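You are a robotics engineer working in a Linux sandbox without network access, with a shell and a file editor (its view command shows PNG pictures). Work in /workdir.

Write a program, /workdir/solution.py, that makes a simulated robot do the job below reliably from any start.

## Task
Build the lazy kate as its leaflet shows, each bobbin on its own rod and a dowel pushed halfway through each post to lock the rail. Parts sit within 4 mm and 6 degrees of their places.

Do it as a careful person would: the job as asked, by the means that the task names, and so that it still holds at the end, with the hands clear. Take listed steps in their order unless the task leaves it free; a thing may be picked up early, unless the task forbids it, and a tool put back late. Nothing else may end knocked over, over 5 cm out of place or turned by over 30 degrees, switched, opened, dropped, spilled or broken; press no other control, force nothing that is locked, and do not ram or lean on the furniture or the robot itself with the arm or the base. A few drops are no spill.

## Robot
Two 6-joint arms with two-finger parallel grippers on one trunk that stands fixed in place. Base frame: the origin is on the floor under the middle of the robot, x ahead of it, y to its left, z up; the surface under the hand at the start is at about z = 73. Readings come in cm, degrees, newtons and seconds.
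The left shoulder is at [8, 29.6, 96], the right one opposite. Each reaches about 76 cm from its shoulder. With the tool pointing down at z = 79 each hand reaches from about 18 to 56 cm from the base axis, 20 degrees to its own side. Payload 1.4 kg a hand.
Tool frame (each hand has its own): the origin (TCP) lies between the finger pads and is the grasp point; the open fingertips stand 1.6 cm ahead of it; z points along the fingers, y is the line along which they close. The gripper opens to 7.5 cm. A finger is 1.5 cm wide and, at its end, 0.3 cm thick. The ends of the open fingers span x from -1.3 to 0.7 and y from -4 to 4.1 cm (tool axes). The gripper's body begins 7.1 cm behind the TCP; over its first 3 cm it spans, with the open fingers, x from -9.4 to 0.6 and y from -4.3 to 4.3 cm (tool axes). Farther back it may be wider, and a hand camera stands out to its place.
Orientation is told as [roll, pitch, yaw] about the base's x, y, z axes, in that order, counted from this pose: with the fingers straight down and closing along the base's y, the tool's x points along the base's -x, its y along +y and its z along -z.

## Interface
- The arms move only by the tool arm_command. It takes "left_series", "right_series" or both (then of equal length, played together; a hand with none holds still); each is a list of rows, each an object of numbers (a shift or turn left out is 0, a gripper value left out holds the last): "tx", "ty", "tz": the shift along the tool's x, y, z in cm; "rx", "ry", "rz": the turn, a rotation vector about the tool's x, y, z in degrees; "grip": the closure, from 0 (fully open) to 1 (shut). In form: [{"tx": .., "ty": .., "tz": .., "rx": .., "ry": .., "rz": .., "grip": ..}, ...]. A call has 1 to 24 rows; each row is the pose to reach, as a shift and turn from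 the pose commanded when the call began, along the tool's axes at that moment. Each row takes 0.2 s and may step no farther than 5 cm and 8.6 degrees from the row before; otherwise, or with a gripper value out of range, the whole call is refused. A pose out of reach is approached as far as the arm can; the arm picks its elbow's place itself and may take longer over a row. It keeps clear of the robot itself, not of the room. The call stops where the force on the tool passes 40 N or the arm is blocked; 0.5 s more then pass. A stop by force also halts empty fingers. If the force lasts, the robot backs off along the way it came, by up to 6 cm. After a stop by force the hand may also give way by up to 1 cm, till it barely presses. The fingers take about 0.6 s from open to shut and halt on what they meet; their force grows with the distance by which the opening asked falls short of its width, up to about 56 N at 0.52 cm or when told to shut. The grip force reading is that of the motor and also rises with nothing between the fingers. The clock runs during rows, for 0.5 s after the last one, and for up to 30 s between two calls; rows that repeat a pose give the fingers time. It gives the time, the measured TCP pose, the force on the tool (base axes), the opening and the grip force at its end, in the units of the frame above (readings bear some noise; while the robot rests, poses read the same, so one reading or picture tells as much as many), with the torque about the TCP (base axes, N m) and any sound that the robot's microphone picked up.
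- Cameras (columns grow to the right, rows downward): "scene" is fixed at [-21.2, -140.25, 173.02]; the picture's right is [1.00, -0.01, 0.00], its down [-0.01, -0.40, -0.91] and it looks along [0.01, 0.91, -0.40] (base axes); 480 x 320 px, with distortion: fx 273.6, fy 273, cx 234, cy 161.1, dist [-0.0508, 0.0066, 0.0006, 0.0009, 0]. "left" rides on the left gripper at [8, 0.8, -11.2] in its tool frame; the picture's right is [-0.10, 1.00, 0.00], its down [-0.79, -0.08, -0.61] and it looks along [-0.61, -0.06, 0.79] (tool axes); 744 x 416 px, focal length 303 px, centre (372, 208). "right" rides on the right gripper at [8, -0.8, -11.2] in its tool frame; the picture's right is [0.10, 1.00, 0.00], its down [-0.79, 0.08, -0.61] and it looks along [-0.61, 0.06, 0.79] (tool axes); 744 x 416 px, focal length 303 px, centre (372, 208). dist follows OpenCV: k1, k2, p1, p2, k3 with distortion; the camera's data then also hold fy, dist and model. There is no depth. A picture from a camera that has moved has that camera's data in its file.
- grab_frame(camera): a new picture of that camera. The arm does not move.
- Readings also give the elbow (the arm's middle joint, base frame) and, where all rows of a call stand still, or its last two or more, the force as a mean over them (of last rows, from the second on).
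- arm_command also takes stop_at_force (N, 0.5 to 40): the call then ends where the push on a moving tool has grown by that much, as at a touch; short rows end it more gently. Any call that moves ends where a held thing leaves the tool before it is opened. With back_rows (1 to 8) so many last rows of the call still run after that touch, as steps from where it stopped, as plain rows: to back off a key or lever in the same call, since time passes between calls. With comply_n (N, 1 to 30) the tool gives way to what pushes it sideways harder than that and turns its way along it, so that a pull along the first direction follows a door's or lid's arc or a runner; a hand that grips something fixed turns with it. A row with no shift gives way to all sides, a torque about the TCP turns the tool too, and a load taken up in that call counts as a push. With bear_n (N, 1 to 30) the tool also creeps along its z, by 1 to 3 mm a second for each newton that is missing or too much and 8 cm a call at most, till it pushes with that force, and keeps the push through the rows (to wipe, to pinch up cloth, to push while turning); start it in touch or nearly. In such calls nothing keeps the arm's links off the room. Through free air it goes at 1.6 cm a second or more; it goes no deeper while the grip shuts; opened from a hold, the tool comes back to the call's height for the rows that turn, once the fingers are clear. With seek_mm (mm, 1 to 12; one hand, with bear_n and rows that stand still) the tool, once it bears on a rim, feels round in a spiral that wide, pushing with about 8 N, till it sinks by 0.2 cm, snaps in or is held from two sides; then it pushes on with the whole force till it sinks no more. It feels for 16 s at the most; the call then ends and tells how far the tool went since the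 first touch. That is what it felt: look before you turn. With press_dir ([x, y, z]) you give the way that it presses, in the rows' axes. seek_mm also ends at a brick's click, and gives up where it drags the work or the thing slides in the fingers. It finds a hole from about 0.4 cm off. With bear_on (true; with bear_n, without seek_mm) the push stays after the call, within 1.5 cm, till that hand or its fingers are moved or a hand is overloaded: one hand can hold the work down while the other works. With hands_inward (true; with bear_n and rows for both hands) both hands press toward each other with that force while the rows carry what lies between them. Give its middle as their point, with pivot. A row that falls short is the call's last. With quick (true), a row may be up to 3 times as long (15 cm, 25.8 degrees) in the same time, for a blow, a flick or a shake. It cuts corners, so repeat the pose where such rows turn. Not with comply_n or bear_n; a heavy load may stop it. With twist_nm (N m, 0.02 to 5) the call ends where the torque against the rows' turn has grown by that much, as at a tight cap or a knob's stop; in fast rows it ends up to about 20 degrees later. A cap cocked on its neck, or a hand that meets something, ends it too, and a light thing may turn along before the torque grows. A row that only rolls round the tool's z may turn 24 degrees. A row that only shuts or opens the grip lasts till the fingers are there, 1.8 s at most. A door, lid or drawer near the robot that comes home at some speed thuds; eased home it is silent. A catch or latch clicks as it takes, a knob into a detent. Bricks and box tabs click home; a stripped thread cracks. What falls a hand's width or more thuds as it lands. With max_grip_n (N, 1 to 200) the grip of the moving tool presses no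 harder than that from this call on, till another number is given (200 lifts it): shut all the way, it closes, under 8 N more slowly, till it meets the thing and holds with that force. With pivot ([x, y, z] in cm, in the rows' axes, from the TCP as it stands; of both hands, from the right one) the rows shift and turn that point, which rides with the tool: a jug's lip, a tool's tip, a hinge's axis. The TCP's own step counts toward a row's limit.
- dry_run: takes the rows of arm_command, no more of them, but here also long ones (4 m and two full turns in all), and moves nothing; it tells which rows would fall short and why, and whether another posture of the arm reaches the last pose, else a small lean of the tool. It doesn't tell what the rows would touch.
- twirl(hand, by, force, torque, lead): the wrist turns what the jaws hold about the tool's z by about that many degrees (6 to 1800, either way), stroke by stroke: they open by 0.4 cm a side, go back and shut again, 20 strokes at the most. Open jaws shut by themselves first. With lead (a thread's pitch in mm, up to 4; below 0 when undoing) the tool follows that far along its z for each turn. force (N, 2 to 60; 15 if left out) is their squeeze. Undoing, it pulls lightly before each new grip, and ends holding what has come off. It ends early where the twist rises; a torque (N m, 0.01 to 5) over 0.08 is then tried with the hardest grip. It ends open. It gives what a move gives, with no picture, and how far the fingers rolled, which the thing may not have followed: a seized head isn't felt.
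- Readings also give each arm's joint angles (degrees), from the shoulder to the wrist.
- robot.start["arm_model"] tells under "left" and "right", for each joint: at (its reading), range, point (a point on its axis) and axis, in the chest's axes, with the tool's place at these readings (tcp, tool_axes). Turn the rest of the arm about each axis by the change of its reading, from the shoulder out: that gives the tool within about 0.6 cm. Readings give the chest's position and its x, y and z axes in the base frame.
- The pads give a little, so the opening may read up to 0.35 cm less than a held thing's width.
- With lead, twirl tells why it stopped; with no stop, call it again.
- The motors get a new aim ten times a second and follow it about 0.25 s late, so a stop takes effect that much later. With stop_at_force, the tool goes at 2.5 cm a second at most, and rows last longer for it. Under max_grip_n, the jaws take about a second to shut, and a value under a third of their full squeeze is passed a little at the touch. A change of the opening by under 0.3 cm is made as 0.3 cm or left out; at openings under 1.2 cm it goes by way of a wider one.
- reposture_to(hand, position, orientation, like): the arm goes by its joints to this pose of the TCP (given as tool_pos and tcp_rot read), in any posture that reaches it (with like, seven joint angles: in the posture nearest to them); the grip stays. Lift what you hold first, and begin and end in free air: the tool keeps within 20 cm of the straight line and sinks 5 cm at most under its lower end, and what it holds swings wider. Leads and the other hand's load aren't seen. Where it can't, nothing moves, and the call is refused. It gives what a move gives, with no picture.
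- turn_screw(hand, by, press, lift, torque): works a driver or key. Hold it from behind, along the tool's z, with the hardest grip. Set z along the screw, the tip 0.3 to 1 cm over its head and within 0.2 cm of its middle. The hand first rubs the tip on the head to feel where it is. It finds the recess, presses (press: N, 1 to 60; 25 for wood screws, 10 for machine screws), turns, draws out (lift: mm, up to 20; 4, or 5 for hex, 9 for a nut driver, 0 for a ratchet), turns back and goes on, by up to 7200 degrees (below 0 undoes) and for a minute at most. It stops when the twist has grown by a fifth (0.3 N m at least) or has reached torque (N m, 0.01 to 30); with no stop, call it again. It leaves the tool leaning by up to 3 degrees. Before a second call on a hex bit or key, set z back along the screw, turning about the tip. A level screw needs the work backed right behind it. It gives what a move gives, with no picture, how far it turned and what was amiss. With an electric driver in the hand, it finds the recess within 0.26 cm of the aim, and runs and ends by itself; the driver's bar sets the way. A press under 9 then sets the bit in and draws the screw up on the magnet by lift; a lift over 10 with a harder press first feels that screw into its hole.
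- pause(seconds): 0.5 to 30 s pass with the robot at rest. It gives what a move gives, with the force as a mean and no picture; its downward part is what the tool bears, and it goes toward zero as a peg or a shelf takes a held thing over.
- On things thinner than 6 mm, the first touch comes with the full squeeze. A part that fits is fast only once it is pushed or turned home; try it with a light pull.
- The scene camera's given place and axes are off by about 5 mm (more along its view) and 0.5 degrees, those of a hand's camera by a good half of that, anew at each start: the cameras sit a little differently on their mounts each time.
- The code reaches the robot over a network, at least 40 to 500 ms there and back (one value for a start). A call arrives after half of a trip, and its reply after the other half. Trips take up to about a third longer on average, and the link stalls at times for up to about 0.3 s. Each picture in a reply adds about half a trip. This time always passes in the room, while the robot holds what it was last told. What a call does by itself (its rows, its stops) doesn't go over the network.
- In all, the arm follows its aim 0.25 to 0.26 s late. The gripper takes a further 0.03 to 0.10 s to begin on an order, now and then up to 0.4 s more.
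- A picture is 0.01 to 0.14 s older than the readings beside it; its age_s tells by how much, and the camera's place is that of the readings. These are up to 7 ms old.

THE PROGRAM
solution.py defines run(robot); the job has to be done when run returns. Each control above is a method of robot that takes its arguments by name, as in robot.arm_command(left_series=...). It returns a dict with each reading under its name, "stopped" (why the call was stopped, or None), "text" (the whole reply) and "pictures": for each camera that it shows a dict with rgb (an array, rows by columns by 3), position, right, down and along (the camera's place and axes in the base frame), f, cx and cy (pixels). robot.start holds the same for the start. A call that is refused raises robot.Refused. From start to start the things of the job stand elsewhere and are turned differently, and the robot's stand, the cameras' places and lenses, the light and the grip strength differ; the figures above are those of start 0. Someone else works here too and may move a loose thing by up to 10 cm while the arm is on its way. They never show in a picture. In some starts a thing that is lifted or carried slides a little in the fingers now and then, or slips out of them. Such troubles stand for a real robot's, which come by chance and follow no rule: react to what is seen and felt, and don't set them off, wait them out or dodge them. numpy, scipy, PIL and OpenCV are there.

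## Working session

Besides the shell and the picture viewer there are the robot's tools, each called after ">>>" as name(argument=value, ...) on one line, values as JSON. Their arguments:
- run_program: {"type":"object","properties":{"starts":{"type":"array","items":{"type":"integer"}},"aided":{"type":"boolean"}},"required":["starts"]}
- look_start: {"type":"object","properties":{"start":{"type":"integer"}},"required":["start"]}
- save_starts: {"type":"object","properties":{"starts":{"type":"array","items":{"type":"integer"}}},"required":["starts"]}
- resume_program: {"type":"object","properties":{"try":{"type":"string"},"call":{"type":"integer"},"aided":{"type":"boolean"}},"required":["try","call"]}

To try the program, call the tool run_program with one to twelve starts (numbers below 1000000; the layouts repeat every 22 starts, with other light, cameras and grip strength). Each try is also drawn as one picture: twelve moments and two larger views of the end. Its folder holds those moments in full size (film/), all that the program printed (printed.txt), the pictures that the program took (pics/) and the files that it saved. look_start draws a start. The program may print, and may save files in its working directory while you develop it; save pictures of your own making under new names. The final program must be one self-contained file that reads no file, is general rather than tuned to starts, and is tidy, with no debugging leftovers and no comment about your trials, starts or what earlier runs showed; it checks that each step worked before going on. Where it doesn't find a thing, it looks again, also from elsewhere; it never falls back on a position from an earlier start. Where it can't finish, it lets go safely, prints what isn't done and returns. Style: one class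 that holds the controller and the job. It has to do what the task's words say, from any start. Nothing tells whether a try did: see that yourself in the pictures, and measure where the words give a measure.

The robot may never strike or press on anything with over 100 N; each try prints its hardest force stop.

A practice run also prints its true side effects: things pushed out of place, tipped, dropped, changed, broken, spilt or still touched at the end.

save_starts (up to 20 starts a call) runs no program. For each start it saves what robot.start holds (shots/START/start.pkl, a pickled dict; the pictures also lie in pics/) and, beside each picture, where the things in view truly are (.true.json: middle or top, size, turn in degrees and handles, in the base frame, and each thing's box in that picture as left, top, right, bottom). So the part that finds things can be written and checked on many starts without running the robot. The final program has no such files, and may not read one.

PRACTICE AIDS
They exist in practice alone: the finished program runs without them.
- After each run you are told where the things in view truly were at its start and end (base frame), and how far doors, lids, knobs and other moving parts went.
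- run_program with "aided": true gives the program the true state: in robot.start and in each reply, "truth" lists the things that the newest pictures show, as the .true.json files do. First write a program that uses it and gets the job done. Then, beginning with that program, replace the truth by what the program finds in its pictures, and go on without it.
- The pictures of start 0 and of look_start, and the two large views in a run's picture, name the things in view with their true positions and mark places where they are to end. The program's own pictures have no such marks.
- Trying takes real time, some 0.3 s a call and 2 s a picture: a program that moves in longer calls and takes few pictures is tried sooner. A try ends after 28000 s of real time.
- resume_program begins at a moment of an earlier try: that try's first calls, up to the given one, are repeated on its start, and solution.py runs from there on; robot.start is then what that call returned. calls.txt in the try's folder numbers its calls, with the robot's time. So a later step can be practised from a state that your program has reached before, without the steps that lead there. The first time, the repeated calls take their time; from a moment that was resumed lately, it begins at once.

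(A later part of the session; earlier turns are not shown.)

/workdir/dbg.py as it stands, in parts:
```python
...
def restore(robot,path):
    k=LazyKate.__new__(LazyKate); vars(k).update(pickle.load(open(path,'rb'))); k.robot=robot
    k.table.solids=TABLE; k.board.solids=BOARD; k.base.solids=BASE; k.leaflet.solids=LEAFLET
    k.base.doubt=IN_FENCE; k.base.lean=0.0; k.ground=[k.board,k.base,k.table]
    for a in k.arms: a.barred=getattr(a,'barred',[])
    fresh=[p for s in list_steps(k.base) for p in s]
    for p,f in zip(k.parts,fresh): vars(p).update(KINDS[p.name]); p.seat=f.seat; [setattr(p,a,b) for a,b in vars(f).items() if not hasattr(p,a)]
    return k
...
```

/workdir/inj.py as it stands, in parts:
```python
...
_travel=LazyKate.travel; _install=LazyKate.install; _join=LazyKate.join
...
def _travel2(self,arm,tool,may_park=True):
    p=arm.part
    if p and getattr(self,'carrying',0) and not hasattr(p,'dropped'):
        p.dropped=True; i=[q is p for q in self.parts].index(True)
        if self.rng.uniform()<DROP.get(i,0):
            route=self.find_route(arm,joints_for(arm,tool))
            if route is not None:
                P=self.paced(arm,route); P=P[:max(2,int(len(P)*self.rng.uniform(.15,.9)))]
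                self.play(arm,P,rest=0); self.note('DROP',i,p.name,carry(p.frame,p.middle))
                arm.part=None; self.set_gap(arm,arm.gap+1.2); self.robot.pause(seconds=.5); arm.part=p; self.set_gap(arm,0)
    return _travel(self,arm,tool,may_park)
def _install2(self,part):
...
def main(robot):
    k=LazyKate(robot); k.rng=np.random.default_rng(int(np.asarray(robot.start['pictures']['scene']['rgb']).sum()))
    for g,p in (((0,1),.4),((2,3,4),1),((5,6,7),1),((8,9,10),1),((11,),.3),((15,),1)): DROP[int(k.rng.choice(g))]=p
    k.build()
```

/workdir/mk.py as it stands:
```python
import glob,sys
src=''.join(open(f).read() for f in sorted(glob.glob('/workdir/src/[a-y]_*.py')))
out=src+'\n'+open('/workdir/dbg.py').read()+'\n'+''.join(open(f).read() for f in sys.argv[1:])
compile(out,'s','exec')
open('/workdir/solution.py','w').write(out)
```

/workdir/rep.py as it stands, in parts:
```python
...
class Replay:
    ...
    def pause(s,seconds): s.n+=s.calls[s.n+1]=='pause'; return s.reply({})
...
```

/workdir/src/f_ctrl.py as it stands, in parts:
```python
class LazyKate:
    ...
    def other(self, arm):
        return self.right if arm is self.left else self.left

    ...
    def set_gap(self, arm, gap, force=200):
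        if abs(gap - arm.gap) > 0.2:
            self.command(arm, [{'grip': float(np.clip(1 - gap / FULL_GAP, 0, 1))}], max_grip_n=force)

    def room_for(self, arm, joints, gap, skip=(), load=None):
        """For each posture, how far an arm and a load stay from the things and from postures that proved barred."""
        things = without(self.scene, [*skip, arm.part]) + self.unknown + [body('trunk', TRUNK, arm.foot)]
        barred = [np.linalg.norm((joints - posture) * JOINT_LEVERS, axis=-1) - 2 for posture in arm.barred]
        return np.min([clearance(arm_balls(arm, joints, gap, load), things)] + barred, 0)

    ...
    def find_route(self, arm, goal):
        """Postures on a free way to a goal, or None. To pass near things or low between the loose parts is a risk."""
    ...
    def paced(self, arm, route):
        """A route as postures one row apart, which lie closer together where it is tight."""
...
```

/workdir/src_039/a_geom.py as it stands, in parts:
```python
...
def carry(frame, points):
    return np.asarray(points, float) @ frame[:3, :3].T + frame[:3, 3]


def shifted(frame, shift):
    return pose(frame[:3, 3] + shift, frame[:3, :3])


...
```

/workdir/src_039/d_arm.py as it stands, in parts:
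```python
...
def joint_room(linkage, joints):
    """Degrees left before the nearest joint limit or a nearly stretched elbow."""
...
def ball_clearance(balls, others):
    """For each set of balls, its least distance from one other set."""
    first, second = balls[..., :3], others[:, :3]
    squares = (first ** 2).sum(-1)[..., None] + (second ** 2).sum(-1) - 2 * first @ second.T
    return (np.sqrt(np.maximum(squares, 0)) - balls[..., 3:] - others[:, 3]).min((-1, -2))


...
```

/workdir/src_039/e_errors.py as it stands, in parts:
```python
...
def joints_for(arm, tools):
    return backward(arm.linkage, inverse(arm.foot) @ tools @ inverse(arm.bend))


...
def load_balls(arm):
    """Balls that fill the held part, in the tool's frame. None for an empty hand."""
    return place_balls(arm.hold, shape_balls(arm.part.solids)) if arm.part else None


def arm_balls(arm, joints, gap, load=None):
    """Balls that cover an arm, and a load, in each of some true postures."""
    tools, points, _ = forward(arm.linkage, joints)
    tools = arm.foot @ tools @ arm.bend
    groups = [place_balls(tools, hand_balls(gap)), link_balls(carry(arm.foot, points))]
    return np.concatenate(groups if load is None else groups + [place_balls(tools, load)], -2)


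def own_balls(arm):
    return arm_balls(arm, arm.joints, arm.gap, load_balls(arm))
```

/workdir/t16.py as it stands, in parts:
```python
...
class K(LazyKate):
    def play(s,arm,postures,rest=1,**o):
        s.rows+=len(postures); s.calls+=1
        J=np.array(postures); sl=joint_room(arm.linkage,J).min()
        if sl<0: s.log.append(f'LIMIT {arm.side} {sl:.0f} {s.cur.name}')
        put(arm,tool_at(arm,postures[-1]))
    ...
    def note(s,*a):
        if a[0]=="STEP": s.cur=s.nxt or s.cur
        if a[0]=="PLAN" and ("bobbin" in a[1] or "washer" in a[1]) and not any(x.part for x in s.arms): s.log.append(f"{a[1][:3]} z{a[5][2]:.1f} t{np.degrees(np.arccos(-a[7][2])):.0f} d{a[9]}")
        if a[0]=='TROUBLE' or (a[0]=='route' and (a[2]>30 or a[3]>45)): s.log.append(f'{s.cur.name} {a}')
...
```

```bash
cd /workdir; sed -i 's/fresh=\[p for s in list_steps(k.base) for p in s\]/fresh=list_parts(k.base)/' dbg.py; cat dbg.py; python t16.py 104 2>&1 | tail -5
```

```text
import pickle, time, traceback, os, zlib
np.set_printoptions(precision=2, suppress=True, linewidth=250, legacy='1.25')
class Rec:
    def __init__(s, robot): s.r=robot; s.start=robot.start; s.Refused=robot.Refused; s.n=0; s.truth=robot.start.get('truth'); s.pics=0; s.states=[]; s.t=0
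    def __getattr__(s, name):
        f=getattr(s.r,name)
        def g(**kw):
            rep=f(**kw); s.n+=1; s.t=rep.get('time',s.t)
            if name=='grab_frame': s.pics+=1
            if rep.get('truth'): s.truth=rep['truth']
            return rep
        return g
OUT=open('notes.txt','w')
def _fmt(a):
    if isinstance(a,dict): return ' '.join(f'{k}={v:.2f}' for k,v in a.items())
    return a
def _note(self,*a): print(f'[{self.robot.n}]',*map(_fmt,a),file=OUT,flush=True)
def _trace(self,arm,rows,options,r):
    s=arm.side
    extra=[l for l in r['text'].split('\n') if l.strip() and not any(l.startswith(k) for k in ('time','left_','right_','chest','truth','  ','left joints','right joints'))]
    self.note(f"t={r['time']} {s} n={len(rows)} {({a:b for a,b in options.items() if a!='press_dir'} or '')} tool={arm.tool[:3,3]} F={r[s+'_wrist_force']} gap={arm.gap}",*(['STOP',r['stopped']] if r['stopped'] else []), ' | '.join(extra)[:400])
def _truth(self,part):
    T=self.robot.truth
    if not T: return ''
    T=T['things'] if isinstance(T,dict) else T
    c=inverse(self.left.foot)[:3,3]; K=np.array([41.5 if c[0]<44 else 46.5,round((c[1]-3)/5)*5+3,73.9])
    key={'base':'kate base','rod':'steel','post':'post','rail':'top rail','peg':'tension peg'}.get(part.name,part.name.split()[0]+(' plying' if 'bobbin' in part.name else ''))
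    m=carry(part.frame,part.middle); L=[(np.array(t['centre'])-K,t['tilt']) for t in T if key in t['name'] and not (part.name=='rail' and 0)]
    if not L: return 'est %s'%m
    p,tl=min(L,key=lambda e:np.linalg.norm(e[0]-m)); return f'est {m} true {p} tilt {tl}'
def _save(self,part):
    r=self.robot; self.robot=None; name=f'ck_{r.n}.pkl'
    pickle.dump(dict(vars(self)),open(name,'wb')); self.robot=r; return f'{name} t={r.t} cpu={time.process_time():.0f}'
_look=LazyKate.look
def _look2(self,arm):
    v=_look(self,arm); r=self.robot
    if hasattr(r,'states'): r.states.append(dict(n=r.n,pic=r.pics,side=arm.side,frame=v.frame,hidden=zlib.compress(np.packbits(v.hidden).tobytes()),parts=[(p.frame,p.found) for p in self.parts],base=self.base.frame,tool=arm.tool,gap=arm.gap,truth=r.truth))
    return v
LazyKate.note=_note; LazyKate.trace=_trace; LazyKate.truth=_truth; LazyKate.save=_save; LazyKate.look=_look2
def restore(robot,path):
    k=LazyKate.__new__(LazyKate); vars(k).update(pickle.load(open(path,'rb'))); k.robot=robot
    k.table.solids=TABLE; k.board.solids=BOARD; k.base.solids=BASE; k.leaflet.solids=LEAFLET
    k.base.doubt=IN_FENCE; k.base.lean=0.0; k.ground=[k.board,k.base,k.table]
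    for a in k.arms: a.barred=getattr(a,'barred',[])
    fresh=list_parts(k.base)
    for p,f in zip(k.parts,fresh): vars(p).update(KINDS[p.name]); p.seat=f.seat; [setattr(p,a,b) for a,b in vars(f).items() if not hasattr(p,a)]
    return k
def main(robot): LazyKate(robot).build()
def run(robot):
    rec=Rec(robot); t0=time.time(); c0=time.process_time()
    try: main(rec)
    except Exception: traceback.print_exc(file=OUT); print(traceback.format_exc()[-900:])
    pickle.dump(rec.states,open('states.pkl','wb'))
    print('calls',rec.n,'real',round(time.time()-t0),'cpu',round(time.process_time()-c0))
The lazy kate is built.
104 | rows | 2189 | calls | 217 | looks | 301 | cpu 8 | was z1.1 t35 d7 | was z1.2 t25 d6 | was z1.2 t15 d5 | yel z7.8 t35 d0.1 | blu z7.8 t25 d2.0 | red z7.8 t45 d2.0 | red bobbin ('route', 'right', 60, 57.2, 4) | dowel ('TROUBLE', RuntimeError('the dowel does not sit right')) | dowel ('TROUBLE', RuntimeError('the dowel does not sit right'))
```

```bash
cd /workdir; python - <<'E'
s=open('inj.py').read()
a=s.index("            route=self.find_route(arm,joints_for(arm,tool))"); b=s.index("    return _travel(self,arm,tool,may_park)")
new='''            hold=arm.hold; fr=tool@hold; mid=carry(fr,p.middle); low=carry(fr,p.corners)[:,2].min()
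            for _ in range(60):
                u=self.rng.uniform
                x,y=[(u(-9,-5.5),u(-15,15)),(u(6,11),u(-15,15)),(u(-5,5),self.rng.choice([-1,1])*u(16,19)),(u(-5,5),u(-15,15))][self.rng.integers(4)]
                T=np.array([shifted(tool,(x-mid[0],y-mid[1],h-low)) for h in (3.5,5,7,10,13,17,20)])
                J=joints_for(arm,T); ok=(joint_room(arm.linkage,J)>5)&(self.room_for(arm,J,arm.gap+1.5,load=load_balls(arm))>1.0)
                ok&=np.array([ball_clearance(arm_balls(arm,j[None],arm.gap,load_balls(arm)),own_balls(self.other(arm))).min()>4 for j in J])
                route=self.find_route(arm,J[np.argmax(ok)]) if ok.any() else None
                if route is not None:
                    self.play(arm,self.paced(arm,route),rest=1); self.note('DROP',i,p.name,carry(p.frame,p.middle))
                    arm.part=None; self.set_gap(arm,arm.gap+1.2); self.robot.pause(seconds=.5); arm.part=p; self.set_gap(arm,0)
                    break
'''
s=s[:a]+new+s[b:]
s=s.replace("(((0,1),.4),((2,3,4),1),((5,6,7),1),((8,9,10),1),((11,),.3),((15,),1))","(((0,1),.3),((2,3,4),1),((5,6,7),1),((8,9,10),1),((12,13),.5),((14,),1),((15,),1))")
open('inj2.py','w').write(s)
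E
python mk.py inj2.py; cat t16.py | head -60
```

```text
# kinematic dry run of the whole job: no vision, arms follow exactly
exec(open('/workdir/offlib.py').read())
class K(LazyKate):
    def play(s,arm,postures,rest=1,**o):
        s.rows+=len(postures); s.calls+=1
        J=np.array(postures); sl=joint_room(arm.linkage,J).min()
        if sl<0: s.log.append(f'LIMIT {arm.side} {sl:.0f} {s.cur.name}')
        put(arm,tool_at(arm,postures[-1]))
    def command(s,arm,rows,**o):
        if 'grip' in rows[0]:
            g=(1-rows[0]['grip'])*7.5; arm.gap=g if g>0.01 else s.w
    def look(s,arm): s.looks+=1; arm.view=SimpleNamespace(arm=arm,frame=arm.tool@arm.camera); return arm.view
    def audit(s,*a): pass
    def track_held(s,*a): return True
    def sight(s,*a): return True
    def sight_hosts(s,part,views,steady=False):
        for h in part.hosts: h.doubt=spread_of((0.01,0.01,0.01),0.01) if len(views)>2 else h.spread
    def sight_seated(s,part,views): part.doubt=spread_of(.01,.01); return SimpleNamespace(share=1,count=100,bars=PLAIN_BARS)
    def take(s,part,plan): s.w=plan.width; return LazyKate.take(s,part,plan)
    def note(s,*a):
        if a[0]=="STEP": s.cur=s.nxt or s.cur
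        if a[0]=="PLAN" and ("bobbin" in a[1] or "washer" in a[1]) and not any(x.part for x in s.arms): s.log.append(f"{a[1][:3]} z{a[5][2]:.1f} t{np.degrees(np.arccos(-a[7][2])):.0f} d{a[9]}")
        if a[0]=='TROUBLE' or (a[0]=='route' and (a[2]>30 or a[3]>45)): s.log.append(f'{s.cur.name} {a}')
    def save(s,p): s.nxt=p
    def truth(s,p): return ''
for n in map(int,sys.argv[1:]):
    k=layout(n); k.__class__=K; k.rows=k.calls=k.looks=0; k.log=[]; t0=time.process_time(); k.cur=k.parts[0]
    for a in k.arms: k.park(a)
    k.build(); print(n,'rows',k.rows,'calls',k.calls,'looks',k.looks,'cpu %.0f'%(time.process_time()-t0),*k.log,sep=' | ')
```

>>> run_program(starts=[141,142,143,144,145,146,147,148,149,150])

```text
start 141: the program ran to its end; ended at 4050 s after 1647 calls; force stops 0; side effects: none; picture: runs/040_start141/film.png
truly, at the start (base frame, cm): steel bobbin rod middle [51.5, 40.0, 81.4], turned -90.0 degrees; leather brake washer middle [31.5, 41.0, 74.9], turned -90.0 degrees; red plying bobbin middle [43.2, -31.1, 78.9], turned 169.0 degrees; steel bobbin rod middle [51.5, 33.5, 81.4], turned -90.0 degrees; leather brake washer middle [31.5, 33.5, 74.9], turned -90.0 degrees; yellow plying bobbin middle [61.0, -23.2, 78.9], turned 142.0 degrees; steel bobbin rod middle [51.5, 27.0, 81.4], turned -90.0 degrees; leather brake washer middle [31.5, 26.0, 74.9], turned -90.0 degrees; blue plying bobbin middle [24.1, -34.3, 78.9], turned -25.0 degrees; end post middle [41.5, 38.0, 82.3], turned -90.0 degrees; locking dowel middle [29.0, -21.0, 75.4], turned -90.0 degrees; end post middle [41.5, 29.0, 82.3], turned -90.0 degrees; locking dowel middle [29.0, -27.0, 75.4], turned -90.0 degrees; top rail middle [26.6, 6.4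, 75.3], turned 90.0 degrees; wooden yarn guide middle [51.5, -34.0, 78.3], turned -90.0 degrees; black tension peg middle [32.1, -3.2, 76.2], turned 124.0 degrees
truly, at the end (base frame, cm): steel bobbin rod middle [42.8, 10.0, 81.9], turned -90.0 degrees; red plying bobbin middle [42.8, 10.0, 81.8], turned -17.0 degrees; steel bobbin rod middle [42.8, 3.0, 81.9], turned 107.0 degrees; yellow plying bobbin middle [42.8, 2.9, 81.8], turned -161.0 degrees; steel bobbin rod middle [42.7, -4.0, 81.9], turned -135.0 degrees; blue plying bobbin middle [42.8, -3.9, 81.8], turned -13.0 degrees; end post middle [42.8, 15.8, 82.7], turned -90.0 degrees; locking dowel middle [42.9, -9.8, 89.1], turned -90.0 degrees; end post middle [42.7, -9.7, 82.7], turned -90.0 degrees; locking dowel middle [43.0, 15.8, 89.1], turned -87.0 degrees; top rail middle [42.7, 3.0, 88.1], turned 90.0 degrees; wooden yarn guide middle [41.4, -32.5, 74.6], turned 178.0 degrees; black tension peg middle [38.1, 13.0, 77.0], turned -131.0 degrees; lazy kate base middle [41.5, 3.0, 75.1], turned -90.0 degrees
The lazy kate is built.
calls 1647 real 3118 cpu 649

start 142: the program ran to its end; ended at 1190 s after 752 calls; force stops 0; side effects: none; picture: runs/040_start142/film.png
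truly, at the start (base frame, cm): steel bobbin rod middle [56.5, 35.0, 81.4], turned -90.0 degrees; leather brake washer middle [36.5, 36.0, 74.9], turned -90.0 degrees; red plying bobbin middle [32.6, -44.8, 78.9], turned -167.0 degrees; steel bobbin rod middle [56.5, 28.5, 81.4], turned -90.0 degrees; leather brake washer middle [36.5, 28.5, 74.9], turned -90.0 degrees; yellow plying bobbin middle [59.3, 6.4, 78.9], turned -140.0 degrees; steel bobbin rod middle [56.5, 22.0, 81.4], turned -90.0 degrees; leather brake washer middle [36.5, 21.0, 74.9], turned -90.0 degrees; blue plying bobbin middle [60.6, -30.1, 78.9], turned -138.0 degrees; end post middle [46.5, 33.0, 82.3], turned -90.0 degrees; locking dowel middle [34.0, -26.0, 75.4], turned -90.0 degrees; end post middle [46.5, 24.0, 82.3], turned -90.0 degrees; locking dowel middle [34.0, -32.0, 75.4], turned -90.0 degrees; top rail middle [32.5, -6.6, 75.1], turned 110.0 degrees; wooden yarn guide middle [56.5, -39.0, 78.3], turned -90.0 degrees; black tension peg middle [49.5, -46.2, 75.3], turned -29.0 degrees
truly, at the end (base frame, cm): steel bobbin rod middle [47.7, 4.9, 81.9], turned -78.0 degrees; red plying bobbin middle [47.8, 5.0, 81.8], turned -27.0 degrees; steel bobbin rod middle [47.7, -2.0, 81.9], turned -133.0 degrees; yellow plying bobbin middle [47.7, -2.0, 81.8], turned 87.0 degrees; steel bobbin rod middle [47.7, -9.1, 81.9], turned -120.0 degrees; blue plying bobbin middle [47.7, -9.0, 81.8], turned -68.0 degrees; end post middle [47.7, 10.8, 82.7], turned -90.0 degrees; locking dowel middle [47.7, -14.9, 89.1], turned -90.0 degrees; end post middle [47.6, -14.9, 82.7], turned -90.0 degrees; locking dowel middle [47.8, 10.8, 89.1], turned -90.0 degrees; top rail middle [47.7, -2.0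, 88.1], turned 90.0 degrees; wooden yarn guide middle [42.8, -5.5, 78.9], turned 90.0 degrees; black tension peg middle [43.1, 7.9, 77.0], turned -22.0 degrees
The lazy kate is built.
calls 752 real 1277 cpu 200

start 143: the program ran to its end; ended at 1304 s after 775 calls; force stops 0; side effects: none; picture: runs/040_start143/film.png
truly, at the start (base frame, cm): steel bobbin rod middle [56.5, 45.0, 81.4], turned -90.0 degrees; leather brake washer middle [36.5, 46.0, 74.9], turned -90.0 degrees; red plying bobbin middle [53.1, -22.3, 78.9], turned 120.0 degrees; steel bobbin rod middle [56.5, 38.5, 81.4], turned -90.0 degrees; leather brake washer middle [36.5, 38.5, 74.9], turned -90.0 degrees; yellow plying bobbin middle [57.5, 5.5, 78.9], turned 128.0 degrees; steel bobbin rod middle [56.5, 32.0, 81.4], turned -90.0 degrees; leather brake washer middle [36.5, 31.0, 74.9], turned -90.0 degrees; blue plying bobbin middle [65.2, -24.6, 78.9], turned -66.0 degrees; end post middle [46.5, 43.0, 82.3], turned -90.0 degrees; locking dowel middle [34.0, -16.0, 75.4], turned -90.0 degrees; end post middle [46.5, 34.0, 82.3], turned -90.0 degrees; locking dowel middle [34.0, -22.0, 75.4], turned -90.0 degrees; top rail middle [41.3, -11.3, 74.5], turned -177.0 degrees; wooden yarn guide middle [56.5, -29.0, 78.3], turned -90.0 degrees; black tension peg middle [37.2, -4.0, 76.2], turned 66.0 degrees
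truly, at the end (base frame, cm): steel bobbin rod middle [47.8, 15.0, 81.9], turned -104.0 degrees; red plying bobbin middle [47.8, 15.0, 81.8], turned 134.0 degrees; steel bobbin rod middle [47.8, 8.0, 81.9], turned -121.0 degrees; yellow plying bobbin middle [47.8, 7.9, 81.8], turned 112.0 degrees; steel bobbin rod middle [47.8, 1.0, 81.9], turned -120.0 degrees; blue plying bobbin middle [47.8, 1.0, 81.8], turned -5.0 degrees; end post middle [47.8, 20.8, 82.7], turned -91.0 degrees; locking dowel middle [47.7, -4.8, 89.1], turned 89.0 degrees; end post middle [47.7, -4.8, 82.7], turned -90.0 degrees; locking dowel middle [47.9, 20.8, 89.1], turned -91.0 degrees; top rail middle [47.8, 8.0, 88.1], turned 90.0 degrees; wooden yarn guide middle [42.9, 4.5, 78.9], turned -91.0 degrees; black tension peg middle [43.1, 18.0, 77.0], turned 87.0 degrees; lazy kate base middle [46.6, 8.0, 75.1], turned -90.0 degrees
The lazy kate is built.
calls 775 real 1470 cpu 207

start 144: the program ran to its end; ended at 3212 s after 1499 calls; force stops 3, the hardest at 53 N; side effects: none; picture: runs/040_start144/film.png
truly, at the start (base frame, cm): steel bobbin rod middle [56.5, 50.0, 81.4], turned -90.0 degrees; leather brake washer middle [36.5, 51.0, 74.9], turned -90.0 degrees; red plying bobbin middle [49.6, -28.0, 78.9], turned -114.0 degrees; steel bobbin rod middle [56.5, 43.5, 81.4], turned -90.0 degrees; leather brake washer middle [36.5, 43.5, 74.9], turned -90.0 degrees; yellow plying bobbin middle [50.8, -12.7, 78.9], turned 146.0 degrees; steel bobbin rod middle [56.5, 37.0, 81.4], turned -90.0 degrees; leather brake washer middle [36.5, 36.0, 74.9], turned -90.0 degrees; blue plying bobbin middle [39.7, -21.9, 78.9], turned 93.0 degrees; end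 post middle [46.5, 48.0, 82.3], turned -90.0 degrees; locking dowel middle [34.0, -11.0, 75.4], turned -90.0 degrees; end post middle [46.5, 39.0, 82.3], turned -90.0 degrees; locking dowel middle [34.0, -17.0, 75.4], turned -90.0 degrees; top rail middle [33.1, 11.7, 75.3], turned -100.0 degrees; black tension peg middle [38.9, -5.9, 76.2], turned -88.0 degrees; lazy kate base middle [46.5, 13.0, 75.1], turned -90.0 degrees
truly, at the end (base frame, cm): steel bobbin rod middle [47.8, 19.9, 81.9], turned -34.0 degrees; red plying bobbin middle [47.8, 19.8, 81.8], turned -56.0 degrees; steel bobbin rod middle [47.8, 12.9, 81.9], turned -124.0 degrees; yellow plying bobbin middle [47.8, 12.8, 81.8], turned -57.0 degrees; blue plying bobbin middle [47.8, 5.8, 81.8], turned 74.0 degrees; end post middle [47.6, 25.4, 84.5], turned -90.0 degrees; locking dowel middle [47.8, 0.0, 89.1], turned -90.0 degrees; end post middle [47.8, 0.1, 82.7], turned -90.0 degrees; top rail middle [47.7, 12.8, 89.1], turned -90.0 degrees; wooden yarn guide middle [42.9, 9.4, 78.9], turned 90.0 degrees; black tension peg middle [43.1, 22.9, 77.0], turned -54.0 degrees; lazy kate base middle [46.6, 12.9, 75.1], turned -90.0 degrees
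The lazy kate is built.
calls 1499 real 3162 cpu 514

start 145: the program ran to its end; ended at 1546 s after 893 calls; force stops 0; side effects: none; picture: runs/040_start145/film.png
truly, at the start (base frame, cm): steel bobbin rod middle [56.5, 40.0, 81.4], turned -90.0 degrees; leather brake washer middle [36.5, 41.0, 74.9], turned -90.0 degrees; red plying bobbin middle [44.0, -33.0, 78.9], turned -94.0 degrees; steel bobbin rod middle [56.5, 33.5, 81.4], turned -90.0 degrees; leather brake washer middle [36.5, 33.5, 74.9], turned -90.0 degrees; yellow plying bobbin middle [34.1, -47.5, 75.7], turned -12.0 degrees; steel bobbin rod middle [56.5, 27.0, 81.4], turned -90.0 degrees; leather brake washer middle [36.5, 26.0, 74.9], turned -90.0 degrees; blue plying bobbin middle [63.1, -35.9, 78.9], turned -88.0 degrees; end post middle [46.5, 38.0, 82.3], turned -90.0 degrees; locking dowel middle [34.0, -21.0, 75.4], turned -90.0 degrees; end post middle [46.5, 29.0, 82.3], turned -90.0 degrees; locking dowel middle [34.0, -27.0, 75.4], turned -90.0 degrees; top rail middle [32.5, 3.0, 75.3], turned -90.0 degrees; wooden yarn guide middle [56.5, -34.0, 78.3], turned -90.0 degrees; black tension peg middle [27.5, -19.1, 76.2], turned -44.0 degrees
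truly, at the end (base frame, cm): steel bobbin rod middle [47.8, 10.0, 81.9], turned -88.0 degrees; red plying bobbin middle [47.8, 9.9, 81.8], turned -29.0 degrees; steel bobbin rod middle [47.8, 3.0, 81.9], turned -95.0 degrees; yellow plying bobbin middle [47.9, 3.0, 81.8], turned 178.0 degrees; steel bobbin rod middle [47.8, -4.0, 81.9], turned -133.0 degrees; blue plying bobbin middle [47.9, -4.0, 81.8], turned -14.0 degrees; end post middle [47.8, 15.8, 82.7], turned -90.0 degrees; locking dowel middle [47.9, -9.9, 89.1], turned -90.0 degrees; end post middle [47.8, -9.8, 82.7], turned -90.0 degrees; locking dowel middle [47.8, 15.8, 89.1], turned -90.0 degrees; top rail middle [47.9, 3.0, 88.1], turned -90.0 degrees; wooden yarn guide middle [42.9, -0.5, 78.9], turned -89.0 degrees; black tension peg middle [43.1, 13.0, 77.0], turned -31.0 degrees
The lazy kate is built.
calls 893 real 1697 cpu 238

start 146: the program ran to its end; ended at 1511 s after 813 calls; force stops 4, the hardest at 52 N; side effects: none; picture: runs/040_start146/film.png
truly, at the start (base frame, cm): steel bobbin rod middle [51.5, 30.0, 81.4], turned -90.0 degrees; leather brake washer middle [31.5, 31.0, 74.9], turned -90.0 degrees; red plying bobbin middle [39.7, -46.7, 78.9], turned -23.0 degrees; steel bobbin rod middle [51.5, 23.5, 81.4], turned -90.0 degrees; leather brake washer middle [31.5, 23.5, 74.9], turned -90.0 degrees; yellow plying bobbin middle [43.9, -31.7, 78.9], turned -123.0 degrees; steel bobbin rod middle [51.5, 17.0, 81.4], turned -90.0 degrees; leather brake washer middle [31.5, 16.0, 74.9], turned -90.0 degrees; blue plying bobbin middle [23.4, -42.3, 78.9], turned 179.0 degrees; end post middle [41.5, 28.0, 82.3], turned -90.0 degrees; locking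 dowel middle [29.0, -31.0, 75.4], turned -90.0 degrees; end post middle [41.5, 19.0, 82.3], turned -90.0 degrees; locking dowel middle [29.0, -37.0, 75.4], turned -90.0 degrees; top rail middle [27.5, -7.0, 75.3], turned -90.0 degrees; wooden yarn guide middle [51.5, -44.0, 78.3], turned -90.0 degrees; black tension peg middle [58.2, -43.5, 76.2], turned 167.0 degrees
truly, at the end (base frame, cm): steel bobbin rod middle [42.7, 0.0, 81.9], turned -76.0 degrees; red plying bobbin middle [42.8, 0.0, 81.8], turned 66.0 degrees; steel bobbin rod middle [42.7, -6.9, 81.9], turned -138.0 degrees; yellow plying bobbin middle [42.7, -6.9, 81.8], turned -137.0 degrees; steel bobbin rod middle [42.7, -14.0, 81.9], turned 79.0 degrees; blue plying bobbin middle [42.7, -14.0, 81.8], turned -23.0 degrees; end post middle [42.7, 5.8, 82.7], turned -90.0 degrees; locking dowel middle [42.8, -19.7, 89.1], turned -90.0 degrees; end post middle [42.7, -19.7, 82.7], turned -90.0 degrees; locking dowel middle [42.7, 5.8, 89.1], turned -90.0 degrees; top rail middle [42.7, -6.9, 88.1], turned -90.0 degrees; wooden yarn guide middle [37.8, -10.4, 78.9], turned -90.0 degrees; black tension peg middle [38.0, 3.0, 77.0], turned 131.0 degrees; lazy kate base middle [41.5, -6.9, 75.1], turned -90.0 degrees
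The lazy kate is built.
calls 813 real 1596 cpu 234

start 147: the program ran to its end; ended at 2360 s after 1139 calls; force stops 1, the hardest at 40 N; side effects: none; picture: runs/040_start147/film.png
truly, at the start (base frame, cm): steel bobbin rod middle [56.5, 35.0, 81.4], turned -90.0 degrees; leather brake washer middle [36.5, 36.0, 74.9], turned -90.0 degrees; red plying bobbin middle [58.4, -29.8, 78.9], turned 9.0 degrees; steel bobbin rod middle [56.5, 28.5, 81.4], turned -90.0 degrees; leather brake washer middle [36.5, 28.5, 74.9], turned -90.0 degrees; yellow plying bobbin middle [59.8, -17.1, 78.9], turned 79.0 degrees; steel bobbin rod middle [56.5, 22.0, 81.4], turned -90.0 degrees; leather brake washer middle [36.5, 21.0, 74.9], turned -90.0 degrees; blue plying bobbin middle [50.5, -28.8, 78.9], turned -2.0 degrees; end post middle [46.5, 33.0, 82.3], turned -90.0 degrees; locking dowel middle [34.0, -26.0, 75.4], turned -90.0 degrees; end post middle [46.5, 24.0, 82.3], turned -90.0 degrees; locking dowel middle [34.0, -32.0, 75.4], turned -90.0 degrees; top rail middle [29.3, -6.2, 74.9], turned -91.0 degrees; wooden yarn guide middle [56.5, -39.0, 78.3], turned -90.0 degrees; black tension peg middle [32.5, -36.7, 76.2], turned 16.0 degrees
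truly, at the end (base frame, cm): steel bobbin rod middle [47.5, 4.8, 81.9], turned -79.0 degrees; leather brake washer middle [50.8, 7.0, 76.6], turned -179.0 degrees; red plying bobbin middle [47.6, 4.8, 81.7], turned 63.0 degrees; steel bobbin rod middle [47.8, -2.0, 81.9], turned -121.0 degrees; yellow plying bobbin middle [47.9, -2.0, 81.8], turned 88.0 degrees; steel bobbin rod middle [47.8, -9.0, 81.9], turned 56.0 degrees; blue plying bobbin middle [47.8, -9.0, 81.8], turned 78.0 degrees; end post middle [47.8, 10.7, 82.7], turned -90.0 degrees; locking dowel middle [47.7, -15.0, 89.2], turned -90.0 degrees; end post middle [47.7, -14.9, 82.7], turned -90.0 degrees; locking dowel middle [48.0, 10.6, 89.1], turned -94.0 degrees; top rail middle [47.8, -2.2, 89.4], turned -90.0 degrees; wooden yarn guide middle [42.9, -5.5, 78.9], turned -90.0 degrees; black tension peg middle [43.1, 8.0, 77.0], turned 88.0 degrees
The lazy kate is built.
calls 1139 real 2277 cpu 371

start 148: the program ran to its end; ended at 1555 s after 944 calls; force stops 1, the hardest at 44 N; side effects: none; picture: runs/040_start148/film.png
truly, at the start (base frame, cm): steel bobbin rod middle [56.5, 35.0, 81.4], turned -90.0 degrees; leather brake washer middle [36.5, 36.0, 74.9], turned -90.0 degrees; red plying bobbin middle [29.4, -39.4, 78.9], turned -36.0 degrees; steel bobbin rod middle [56.5, 28.5, 81.4], turned -90.0 degrees; leather brake washer middle [36.5, 28.5, 74.9], turned -90.0 degrees; yellow plying bobbin middle [44.2, -30.0, 78.9], turned 166.0 degrees; steel bobbin rod middle [56.5, 22.0, 81.4], turned -90.0 degrees; leather brake washer middle [36.5, 21.0, 74.9], turned -90.0 degrees; blue plying bobbin middle [46.8, -54.0, 75.7], turned 0.0 degrees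; end post middle [46.5, 33.0, 82.3], turned -90.0 degrees; locking dowel middle [34.0, -26.0, 75.4], turned -90.0 degrees; end post middle [46.5, 24.0, 82.3], turned -90.0 degrees; locking dowel middle [34.0, -32.0, 75.4], turned -90.0 degrees; top rail middle [32.5, -2.0, 75.3], turned -90.0 degrees; wooden yarn guide middle [56.5, -39.0, 78.3], turned -90.0 degrees; black tension peg middle [58.7, -43.8, 76.2], turned -86.0 degrees
truly, at the end (base frame, cm): steel bobbin rod middle [47.8, 5.0, 81.9], turned -78.0 degrees; red plying bobbin middle [47.8, 5.1, 81.8], turned -139.0 degrees; steel bobbin rod middle [47.7, -2.0, 81.9], turned -180.0 degrees; yellow plying bobbin middle [47.8, -1.9, 81.8], turned 178.0 degrees; steel bobbin rod middle [47.7, -9.0, 81.9], turned -124.0 degrees; blue plying bobbin middle [47.7, -8.9, 81.8], turned -138.0 degrees; end post middle [47.8, 10.8, 82.7], turned -90.0 degrees; locking dowel middle [47.6, -14.8, 89.1], turned -90.0 degrees; end post middle [47.7, -14.8, 82.7], turned -90.0 degrees; locking dowel middle [47.7, 10.9, 89.1], turned -90.0 degrees; top rail middle [47.8, -2.0, 88.1], turned -90.0 degrees; wooden yarn guide middle [42.8, -5.4, 78.9], turned 90.0 degrees; black tension peg middle [43.0, 8.0, 77.0], turned -54.0 degrees
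The lazy kate is built.
calls 944 real 1698 cpu 247

start 149: the program ran to its end; ended at 1598 s after 882 calls; force stops 0; side effects: none; picture: runs/040_start149/film.png
truly, at the start (base frame, cm): steel bobbin rod middle [51.5, 45.0, 81.4], turned -90.0 degrees; leather brake washer middle [31.5, 46.0, 74.9], turned -90.0 degrees; red plying bobbin middle [44.7, -26.0, 78.9], turned 45.0 degrees; leather brake washer middle [31.5, 38.5, 74.9], turned -90.0 degrees; yellow plying bobbin middle [52.9, -14.8, 78.9], turned 176.0 degrees; steel bobbin rod middle [51.5, 32.0, 81.4], turned -90.0 degrees; leather brake washer middle [31.5, 31.0, 74.9], turned -90.0 degrees; blue plying bobbin middle [61.3, -24.1, 78.9], turned -36.0 degrees; end post middle [41.5, 43.0, 82.3], turned -90.0 degrees; locking dowel middle [29.0, -16.0, 75.4], turned -90.0 degrees; end post middle [41.5, 34.0, 82.3], turned -90.0 degrees; locking dowel middle [29.0, -22.0, 75.4], turned -90.0 degrees; top rail middle [27.6, 4.2, 75.1], turned -111.0 degrees; wooden yarn guide middle [51.5, -29.0, 78.3], turned -90.0 degrees; black tension peg middle [33.0, -50.5, 74.1], turned -12.0 degrees; lazy kate base middle [41.5, 8.0, 75.1], turned -90.0 degrees
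truly, at the end (base frame, cm): steel bobbin rod middle [42.8, 15.0, 81.9], turned -103.0 degrees; red plying bobbin middle [42.7, 15.0, 81.8], turned 123.0 degrees; steel bobbin rod middle [42.8, 8.0, 81.9], turned -127.0 degrees; yellow plying bobbin middle [42.8, 8.1, 81.8], turned -144.0 degrees; steel bobbin rod middle [42.8, 1.0, 81.9], turned -136.0 degrees; blue plying bobbin middle [42.8, 1.0, 81.8], turned 4.0 degrees; end post middle [42.8, 20.8, 82.7], turned -89.0 degrees; locking dowel middle [42.8, -4.8, 89.1], turned -95.0 degrees; end post middle [42.8, -4.8, 82.7], turned -90.0 degrees; locking dowel middle [42.7, 20.8, 89.1], turned -90.0 degrees; top rail middle [42.8, 8.0, 88.1], turned -90.0 degrees; wooden yarn guide middle [37.9, 4.5, 78.9], turned -89.0 degrees; black tension peg middle [38.0, 18.0, 77.0], turned 1.0 degrees; lazy kate base middle [41.6, 8.0, 75.1], turned -90.0 degrees; blue work board middle [50.5, 8.0, 74.9], turned -90.0 degrees
The lazy kate is built.
calls 882 real 1845 cpu 343

start 150: the program ran to its end; ended at 1459 s after 827 calls; force stops 0; side effects: none; picture: runs/040_start150/film.png
truly, at the start (base frame, cm): steel bobbin rod middle [56.5, 40.0, 81.4], turned -90.0 degrees; leather brake washer middle [36.5, 41.0, 74.9], turned -90.0 degrees; red plying bobbin middle [64.5, -36.2, 78.9], turned -105.0 degrees; steel bobbin rod middle [56.5, 33.5, 81.4], turned -90.0 degrees; leather brake washer middle [36.5, 33.5, 74.9], turned -90.0 degrees; yellow plying bobbin middle [50.8, -23.3, 78.9], turned -7.0 degrees; steel bobbin rod middle [56.5, 27.0, 81.4], turned -90.0 degrees; leather brake washer middle [36.5, 26.0, 74.9], turned -90.0 degrees; blue plying bobbin middle [52.8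, -48.7, 75.7], turned 165.0 degrees; end post middle [46.5, 38.0, 82.3], turned -90.0 degrees; locking dowel middle [34.0, -21.0, 75.4], turned -90.0 degrees; end post middle [46.5, 29.0, 82.3], turned -90.0 degrees; locking dowel middle [34.0, -27.0, 75.4], turned -90.0 degrees; top rail middle [32.5, 3.0, 75.3], turned -90.0 degrees; wooden yarn guide middle [56.5, -34.0, 78.3], turned -90.0 degrees; black tension peg middle [35.9, -38.7, 76.2], turned -13.0 degrees
truly, at the end (base frame, cm): steel bobbin rod middle [47.8, 9.9, 81.9], turned -101.0 degrees; red plying bobbin middle [47.8, 10.0, 81.8], turned -41.0 degrees; steel bobbin rod middle [47.7, 2.9, 81.9], turned -124.0 degrees; yellow plying bobbin middle [47.7, 3.0, 81.8], turned -1.0 degrees; steel bobbin rod middle [47.7, -4.0, 81.9], turned -134.0 degrees; blue plying bobbin middle [47.8, -4.1, 81.8], turned -39.0 degrees; end post middle [47.8, 15.8, 82.7], turned -91.0 degrees; locking dowel middle [47.8, -9.8, 89.1], turned -90.0 degrees; end post middle [47.8, -9.9, 82.7], turned -90.0 degrees; locking dowel middle [47.7, 15.8, 89.1], turned -90.0 degrees; top rail middle [47.8, 3.0, 88.1], turned -90.0 degrees; wooden yarn guide middle [42.9, -0.6, 78.9], turned -90.0 degrees; black tension peg middle [43.1, 12.9, 77.0], turned 164.0 degrees; lazy kate base middle [46.6, 2.9, 75.1], turned -90.0 degrees
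The lazy kate is built.
calls 827 real 1563 cpu 230
```

```bash
cd /workdir; for n in 141 142 143 144 145 146 147 148 149 150; do echo "== $n"; grep -E "DROP|NUDGE|TROUBLE|GIVE|Traceback|Error" runs/040_start$n/notes.txt | cut -c1-170 | grep -v "dowel does not sit right"; done
```

```text
== 141
[34] DROP 0 post [ 1.83 17.28 11.95]
[144] DROP 3 rod [ 4.76 17.4  12.56]
[148] TROUBLE the rod slipped in the left hand
[185] TROUBLE the rod slipped in the right hand
[267] DROP 5 washer [ 2.76 14.27 20.43]
[271] TROUBLE the washer slipped in the left hand
[468] DROP 10 red bobbin [-0.72  4.16 22.19]
[472] TROUBLE the red bobbin slipped in the right hand
[628] DROP 13 dowel [ 7.22 -0.66 17.26]
[632] TROUBLE the dowel slipped in the right hand
[641] NUDGE dowel right 8.5 from [14.81 -0.36  0.33] by [ -7.55 -23.41   0.  ] toolz [ 0.18  0.68 -0.71]
[665] NUDGE dowel left 7.1 from [-5.75 -6.1   1.54] by [ -0.04 -17.6    0.  ] toolz [ 0.35 -0.61 -0.71]
[681] TROUBLE no hand can get at the dowel
[697] NUDGE dowel right 11.7 from [ 14.99 -10.41   0.32] by [-1.89 -8.39  0.  ] toolz [ 0.35  0.35 -0.87]
[756] DROP 14 peg [-2.32 13.88 19.63]
[760] TROUBLE the peg slipped in the left hand
[813] DROP 15 guide [ 3.87  3.45 21.56]
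[817] TROUBLE the guide slipped in the right hand
[828] NUDGE guide right 4.9 from [3.56 3.49 6.63] by [ 4.85 -2.8   0.  ] toolz [-0.18  0.68 -0.71]
[862] NUDGE guide right 6.6 from [3.76 3.44 6.61] by [ 6.08 -6.08  0.  ] toolz [ 0.    0.5  -0.87]
[877] NUDGE guide left 9.6 from [-4.96 -9.15  1.62] by [-5.27 -1.89  0.  ] toolz [ 0.35 -0.61 -0.71]
[995] NUDGE guide right 6.0 from [3.77 3.52 6.65] by [ 6.08 -6.08  0.  ] toolz [ 0.    0.5  -0.87]
[1129] TROUBLE the guide could not be picked up
[1188] TROUBLE the guide was not found
[1245] TROUBLE the guide was not found
[1302] NUDGE guide left 5.5 from [3.79 3.42 6.63] by [ 6.3  10.91  0.  ] toolz [ 0. -0. -1.]
[1434] NUDGE guide right 5.0 from [3.83 3.42 6.63] by [ 6.08 -6.08  0.  ] toolz [ 0.    0.5  -0.87]
[1494] TROUBLE the guide was not found
[1511] NUDGE guide left 4.6 from [3.77 3.47 6.69] by [ 6.3  10.91  0.  ] toolz [ 0. -0. -1.]
[1622] TROUBLE the guide does not go in
[1622] GIVE UP 15 guide 
== 142
[70] DROP 1 post [-2.05 11.33 11.91]
[110] DROP 2 rod [ -3.03 -13.07  11.26]
[276] TROUBLE the washer slipped in the left hand
[332] DROP 8 yellow bobbin [-6.86 13.99  8.8 ]
[336] TROUBLE the yellow bobbin slipped in the left hand
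[629] DROP 14 peg [ -1.87 -19.03   6.01]
[633] TROUBLE the peg slipped in the right hand
[677] DROP 15 guide [  1.35 -16.74  21.29]
[681] TROUBLE the guide slipped in the right hand
== 143
[128] DROP 3 rod [-5.8  13.84 11.29]
[132] TROUBLE the rod slipped in the left hand
[230] DROP 5 washer [-2.37 18.36 10.33]
[234] TROUBLE the washer slipped in the left hand
[423] DROP 10 red bobbin [10.68  1.43 18.46]
[427] TROUBLE the red bobbin slipped in the right hand
[510] DROP 12 dowel [ -0.98 -11.93  20.61]
[514] TROUBLE the dowel slipped in the right hand
[638] DROP 14 peg [  1.01 -16.47  19.75]
[642] TROUBLE the peg slipped in the left hand
[714] DROP 15 guide [-6.91  8.11  7.67]
== 144
[59] DROP 1 post [ 1.37 18.1  12.  ]
[160] DROP 4 rod [ 7.11 -3.84 20.55]
[164] TROUBLE the rod slipped in the left hand
[301] DROP 7 washer [-1.99  5.64 20.33]
[305] TROUBLE the washer slipped in the left hand
[357] DROP 8 yellow bobbin [-7.71 -7.98  8.92]
[361] TROUBLE the yellow bobbin slipped in the left hand
[403] TROUBLE the yellow bobbin was not found
[445] TROUBLE the yellow bobbin was not found
[487] TROUBLE the yellow bobbin was not found
[735] DROP 13 dowel [8.91 4.61 7.41]
[739] TROUBLE the dowel slipped in the left hand
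[810] TROUBLE no hand can get at the dowel
[844] TROUBLE no hand can get at the dowel
[887] TROUBLE the left arm did not arrive: stopped in row 3 (left hand): the force on the tool passed its limit at 53 N (the readings are from after the stop); the comman
[945] TROUBLE the dowel could not be picked up
[961] TROUBLE the left arm did not arrive: stopped in row 20 (left hand): the force on the tool passed its limit at 50 N (the readings are from after the stop); the comma
[965] TROUBLE the left arm did not arrive: stopped in row 14 (left hand): the force on the tool passed its limit at 51 N (the readings are from after the stop); the comma
[965] GIVE UP 13 dowel 
[975] DROP 14 peg [-8.26  9.82  6.31]
[979] TROUBLE the peg slipped in the left hand
[1029] DROP 15 guide [-3.44 -9.56 17.6 ]
[1033] TROUBLE the guide slipped in the right hand
[1147] TROUBLE the rail does not sit right
[1187] TROUBLE the rail does not sit right
[1227] TROUBLE the rail does not sit right
[1267] TROUBLE the rail does not sit right
[1307] TROUBLE the rail does not sit right
[1307] GIVE UP 11 rail 
[1323] TROUBLE the post has come out again
[1430] TROUBLE no hand can get at the dowel
[1458] TROUBLE no hand can get at the dowel
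[1471] TROUBLE no hand can get at the dowel
[1491] TROUBLE no hand can get at the dowel
[1491] GIVE UP 12 dowel 
== 145
[32] DROP 0 post [ 4.34 -1.37 12.01]
[140] DROP 3 rod [-1.18 -0.42 11.21]
[178] TROUBLE the rod hangs on its way in
[206] TROUBLE the rod hangs on its way in
[235] TROUBLE the rod hangs on its way in
[258] TROUBLE the rod hangs on its way in
[437] DROP 7 washer [-2.95 11.64 20.53]
[441] TROUBLE the washer slipped in the left hand
[497] DROP 8 yellow bobbin [-3.98 -9.07  8.46]
[790] DROP 14 peg [ -4.24 -16.85   6.33]
[794] TROUBLE the peg slipped in the left hand
[841] DROP 15 guide [-6.67 12.53 14.44]
[845] TROUBLE the guide slipped in the right hand
== 146
[39] DROP 0 post [ -1.55 -18.91  11.53]
[108] DROP 2 rod [ 8.42 13.96 14.72]
[112] TROUBLE the rod slipped in the left hand
[295] DROP 7 washer [ 1.29 16.7  20.36]
[299] TROUBLE the washer slipped in the left hand
[353] DROP 8 yellow bobbin [ -1.1  -16.41  25.13]
[357] TROUBLE the yellow bobbin slipped in the right hand
[632] DROP 14 peg [ -7.48 -13.67   5.98]
[636] TROUBLE the peg slipped in the right hand
[691] TROUBLE the peg hangs on its way in
[744] DROP 15 guide [-7.66 15.    7.89]
[748] TROUBLE the guide slipped in the right hand
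== 147
[117] DROP 2 rod [  9.2  -13.8   14.77]
[137] TROUBLE the rod was lost from sight in the left hand
[334] DROP 7 washer [ 4.57  8.94 17.32]
[338] TROUBLE the washer slipped in the left hand
[344] TROUBLE no hand can get at the washer
[350] TROUBLE no hand can get at the washer
[358] TROUBLE no hand can get at the washer
[365] TROUBLE no hand can get at the washer
[384] TROUBLE no hand can get at the washer
[384] GIVE UP 7 washer 
[432] DROP 9 blue bobbin [-7.39 -6.53  8.69]
[529] TROUBLE the rail slipped in the right hand
[569] TROUBLE the rail was not found
[607] TROUBLE the rail was not found
[645] TROUBLE the rail was not found
[685] TROUBLE the rail was not found
[723] TROUBLE the rail was not found
[723] GIVE UP 11 rail 
[947] DROP 14 peg [-7.31  6.92  6.04]
[951] TROUBLE the peg slipped in the right hand
[995] DROP 15 guide [-3.36 -2.94 17.31]
[999] TROUBLE the guide slipped in the right hand
== 148
[29] DROP 0 post [ 0.52 12.24 11.84]
[132] DROP 3 rod [-4.23 17.34 11.1 ]
[136] TROUBLE the rod slipped in the left hand
[254] DROP 5 washer [-6.06 -8.29  5.63]
[258] TROUBLE the washer slipped in the left hand
[458] DROP 10 red bobbin [ 7.92  1.66 15.25]
[462] TROUBLE the red bobbin slipped in the right hand
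[470] NUDGE red bobbin right 10.4 from [11.85 -6.38  2.68] by [ -0.86 -17.58   0.  ] toolz [ 0.18  0.68 -0.71]
[585] DROP 12 dowel [-7.51 -0.02 10.41]
[589] TROUBLE the dowel slipped in the right hand
[735] DROP 14 peg [-7.46 12.92  6.36]
[739] TROUBLE the peg slipped in the right hand
[793] DROP 15 guide [  4.42 -10.08  21.38]
[797] TROUBLE the guide slipped in the right hand
== 149
[127] DROP 3 rod [  1.71 -10.92  27.59]
[131] TROUBLE the rod slipped in the left hand
[289] DROP 7 washer [-7.86  4.36  5.3 ]
[293] TROUBLE the washer slipped in the left hand
[422] DROP 10 red bobbin [-5.82  9.1   8.65]
[687] DROP 14 peg [  6.5  -14.27  15.58]
[691] TROUBLE the peg slipped in the right hand
[764] DROP 15 guide [ 7.18 -8.42 14.67]
[768] TROUBLE the guide slipped in the right hand
== 150
[175] DROP 4 rod [-3.64  5.55 11.03]
[214] DROP 5 washer [ 8.62 14.91 13.63]
[218] TROUBLE the washer slipped in the left hand
[375] DROP 9 blue bobbin [ 7.15  3.18 21.79]
[379] TROUBLE the blue bobbin slipped in the right hand
[387] NUDGE blue bobbin right 9.6 from [13.36  2.51  2.67] by [-1.25  3.37  0.  ] toolz [ 0.35  0.61 -0.71]
[399] NUDGE blue bobbin left 7.9 from [13.17  3.01  2.67] by [-1.3   3.36  0.  ] toolz [ 0.35 -0.61 -0.71]
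[675] DROP 14 peg [10.   -3.91 12.75]
[679] TROUBLE the peg slipped in the right hand
[734] DROP 15 guide [ -2.2  -18.48  11.12]
[738] TROUBLE the guide slipped in the right hand
[742] NUDGE guide right 12.2 from [  2.37 -18.51   0.69] by [ 0.  -3.6  0. ] toolz [ 0.    0.71 -0.71]
```

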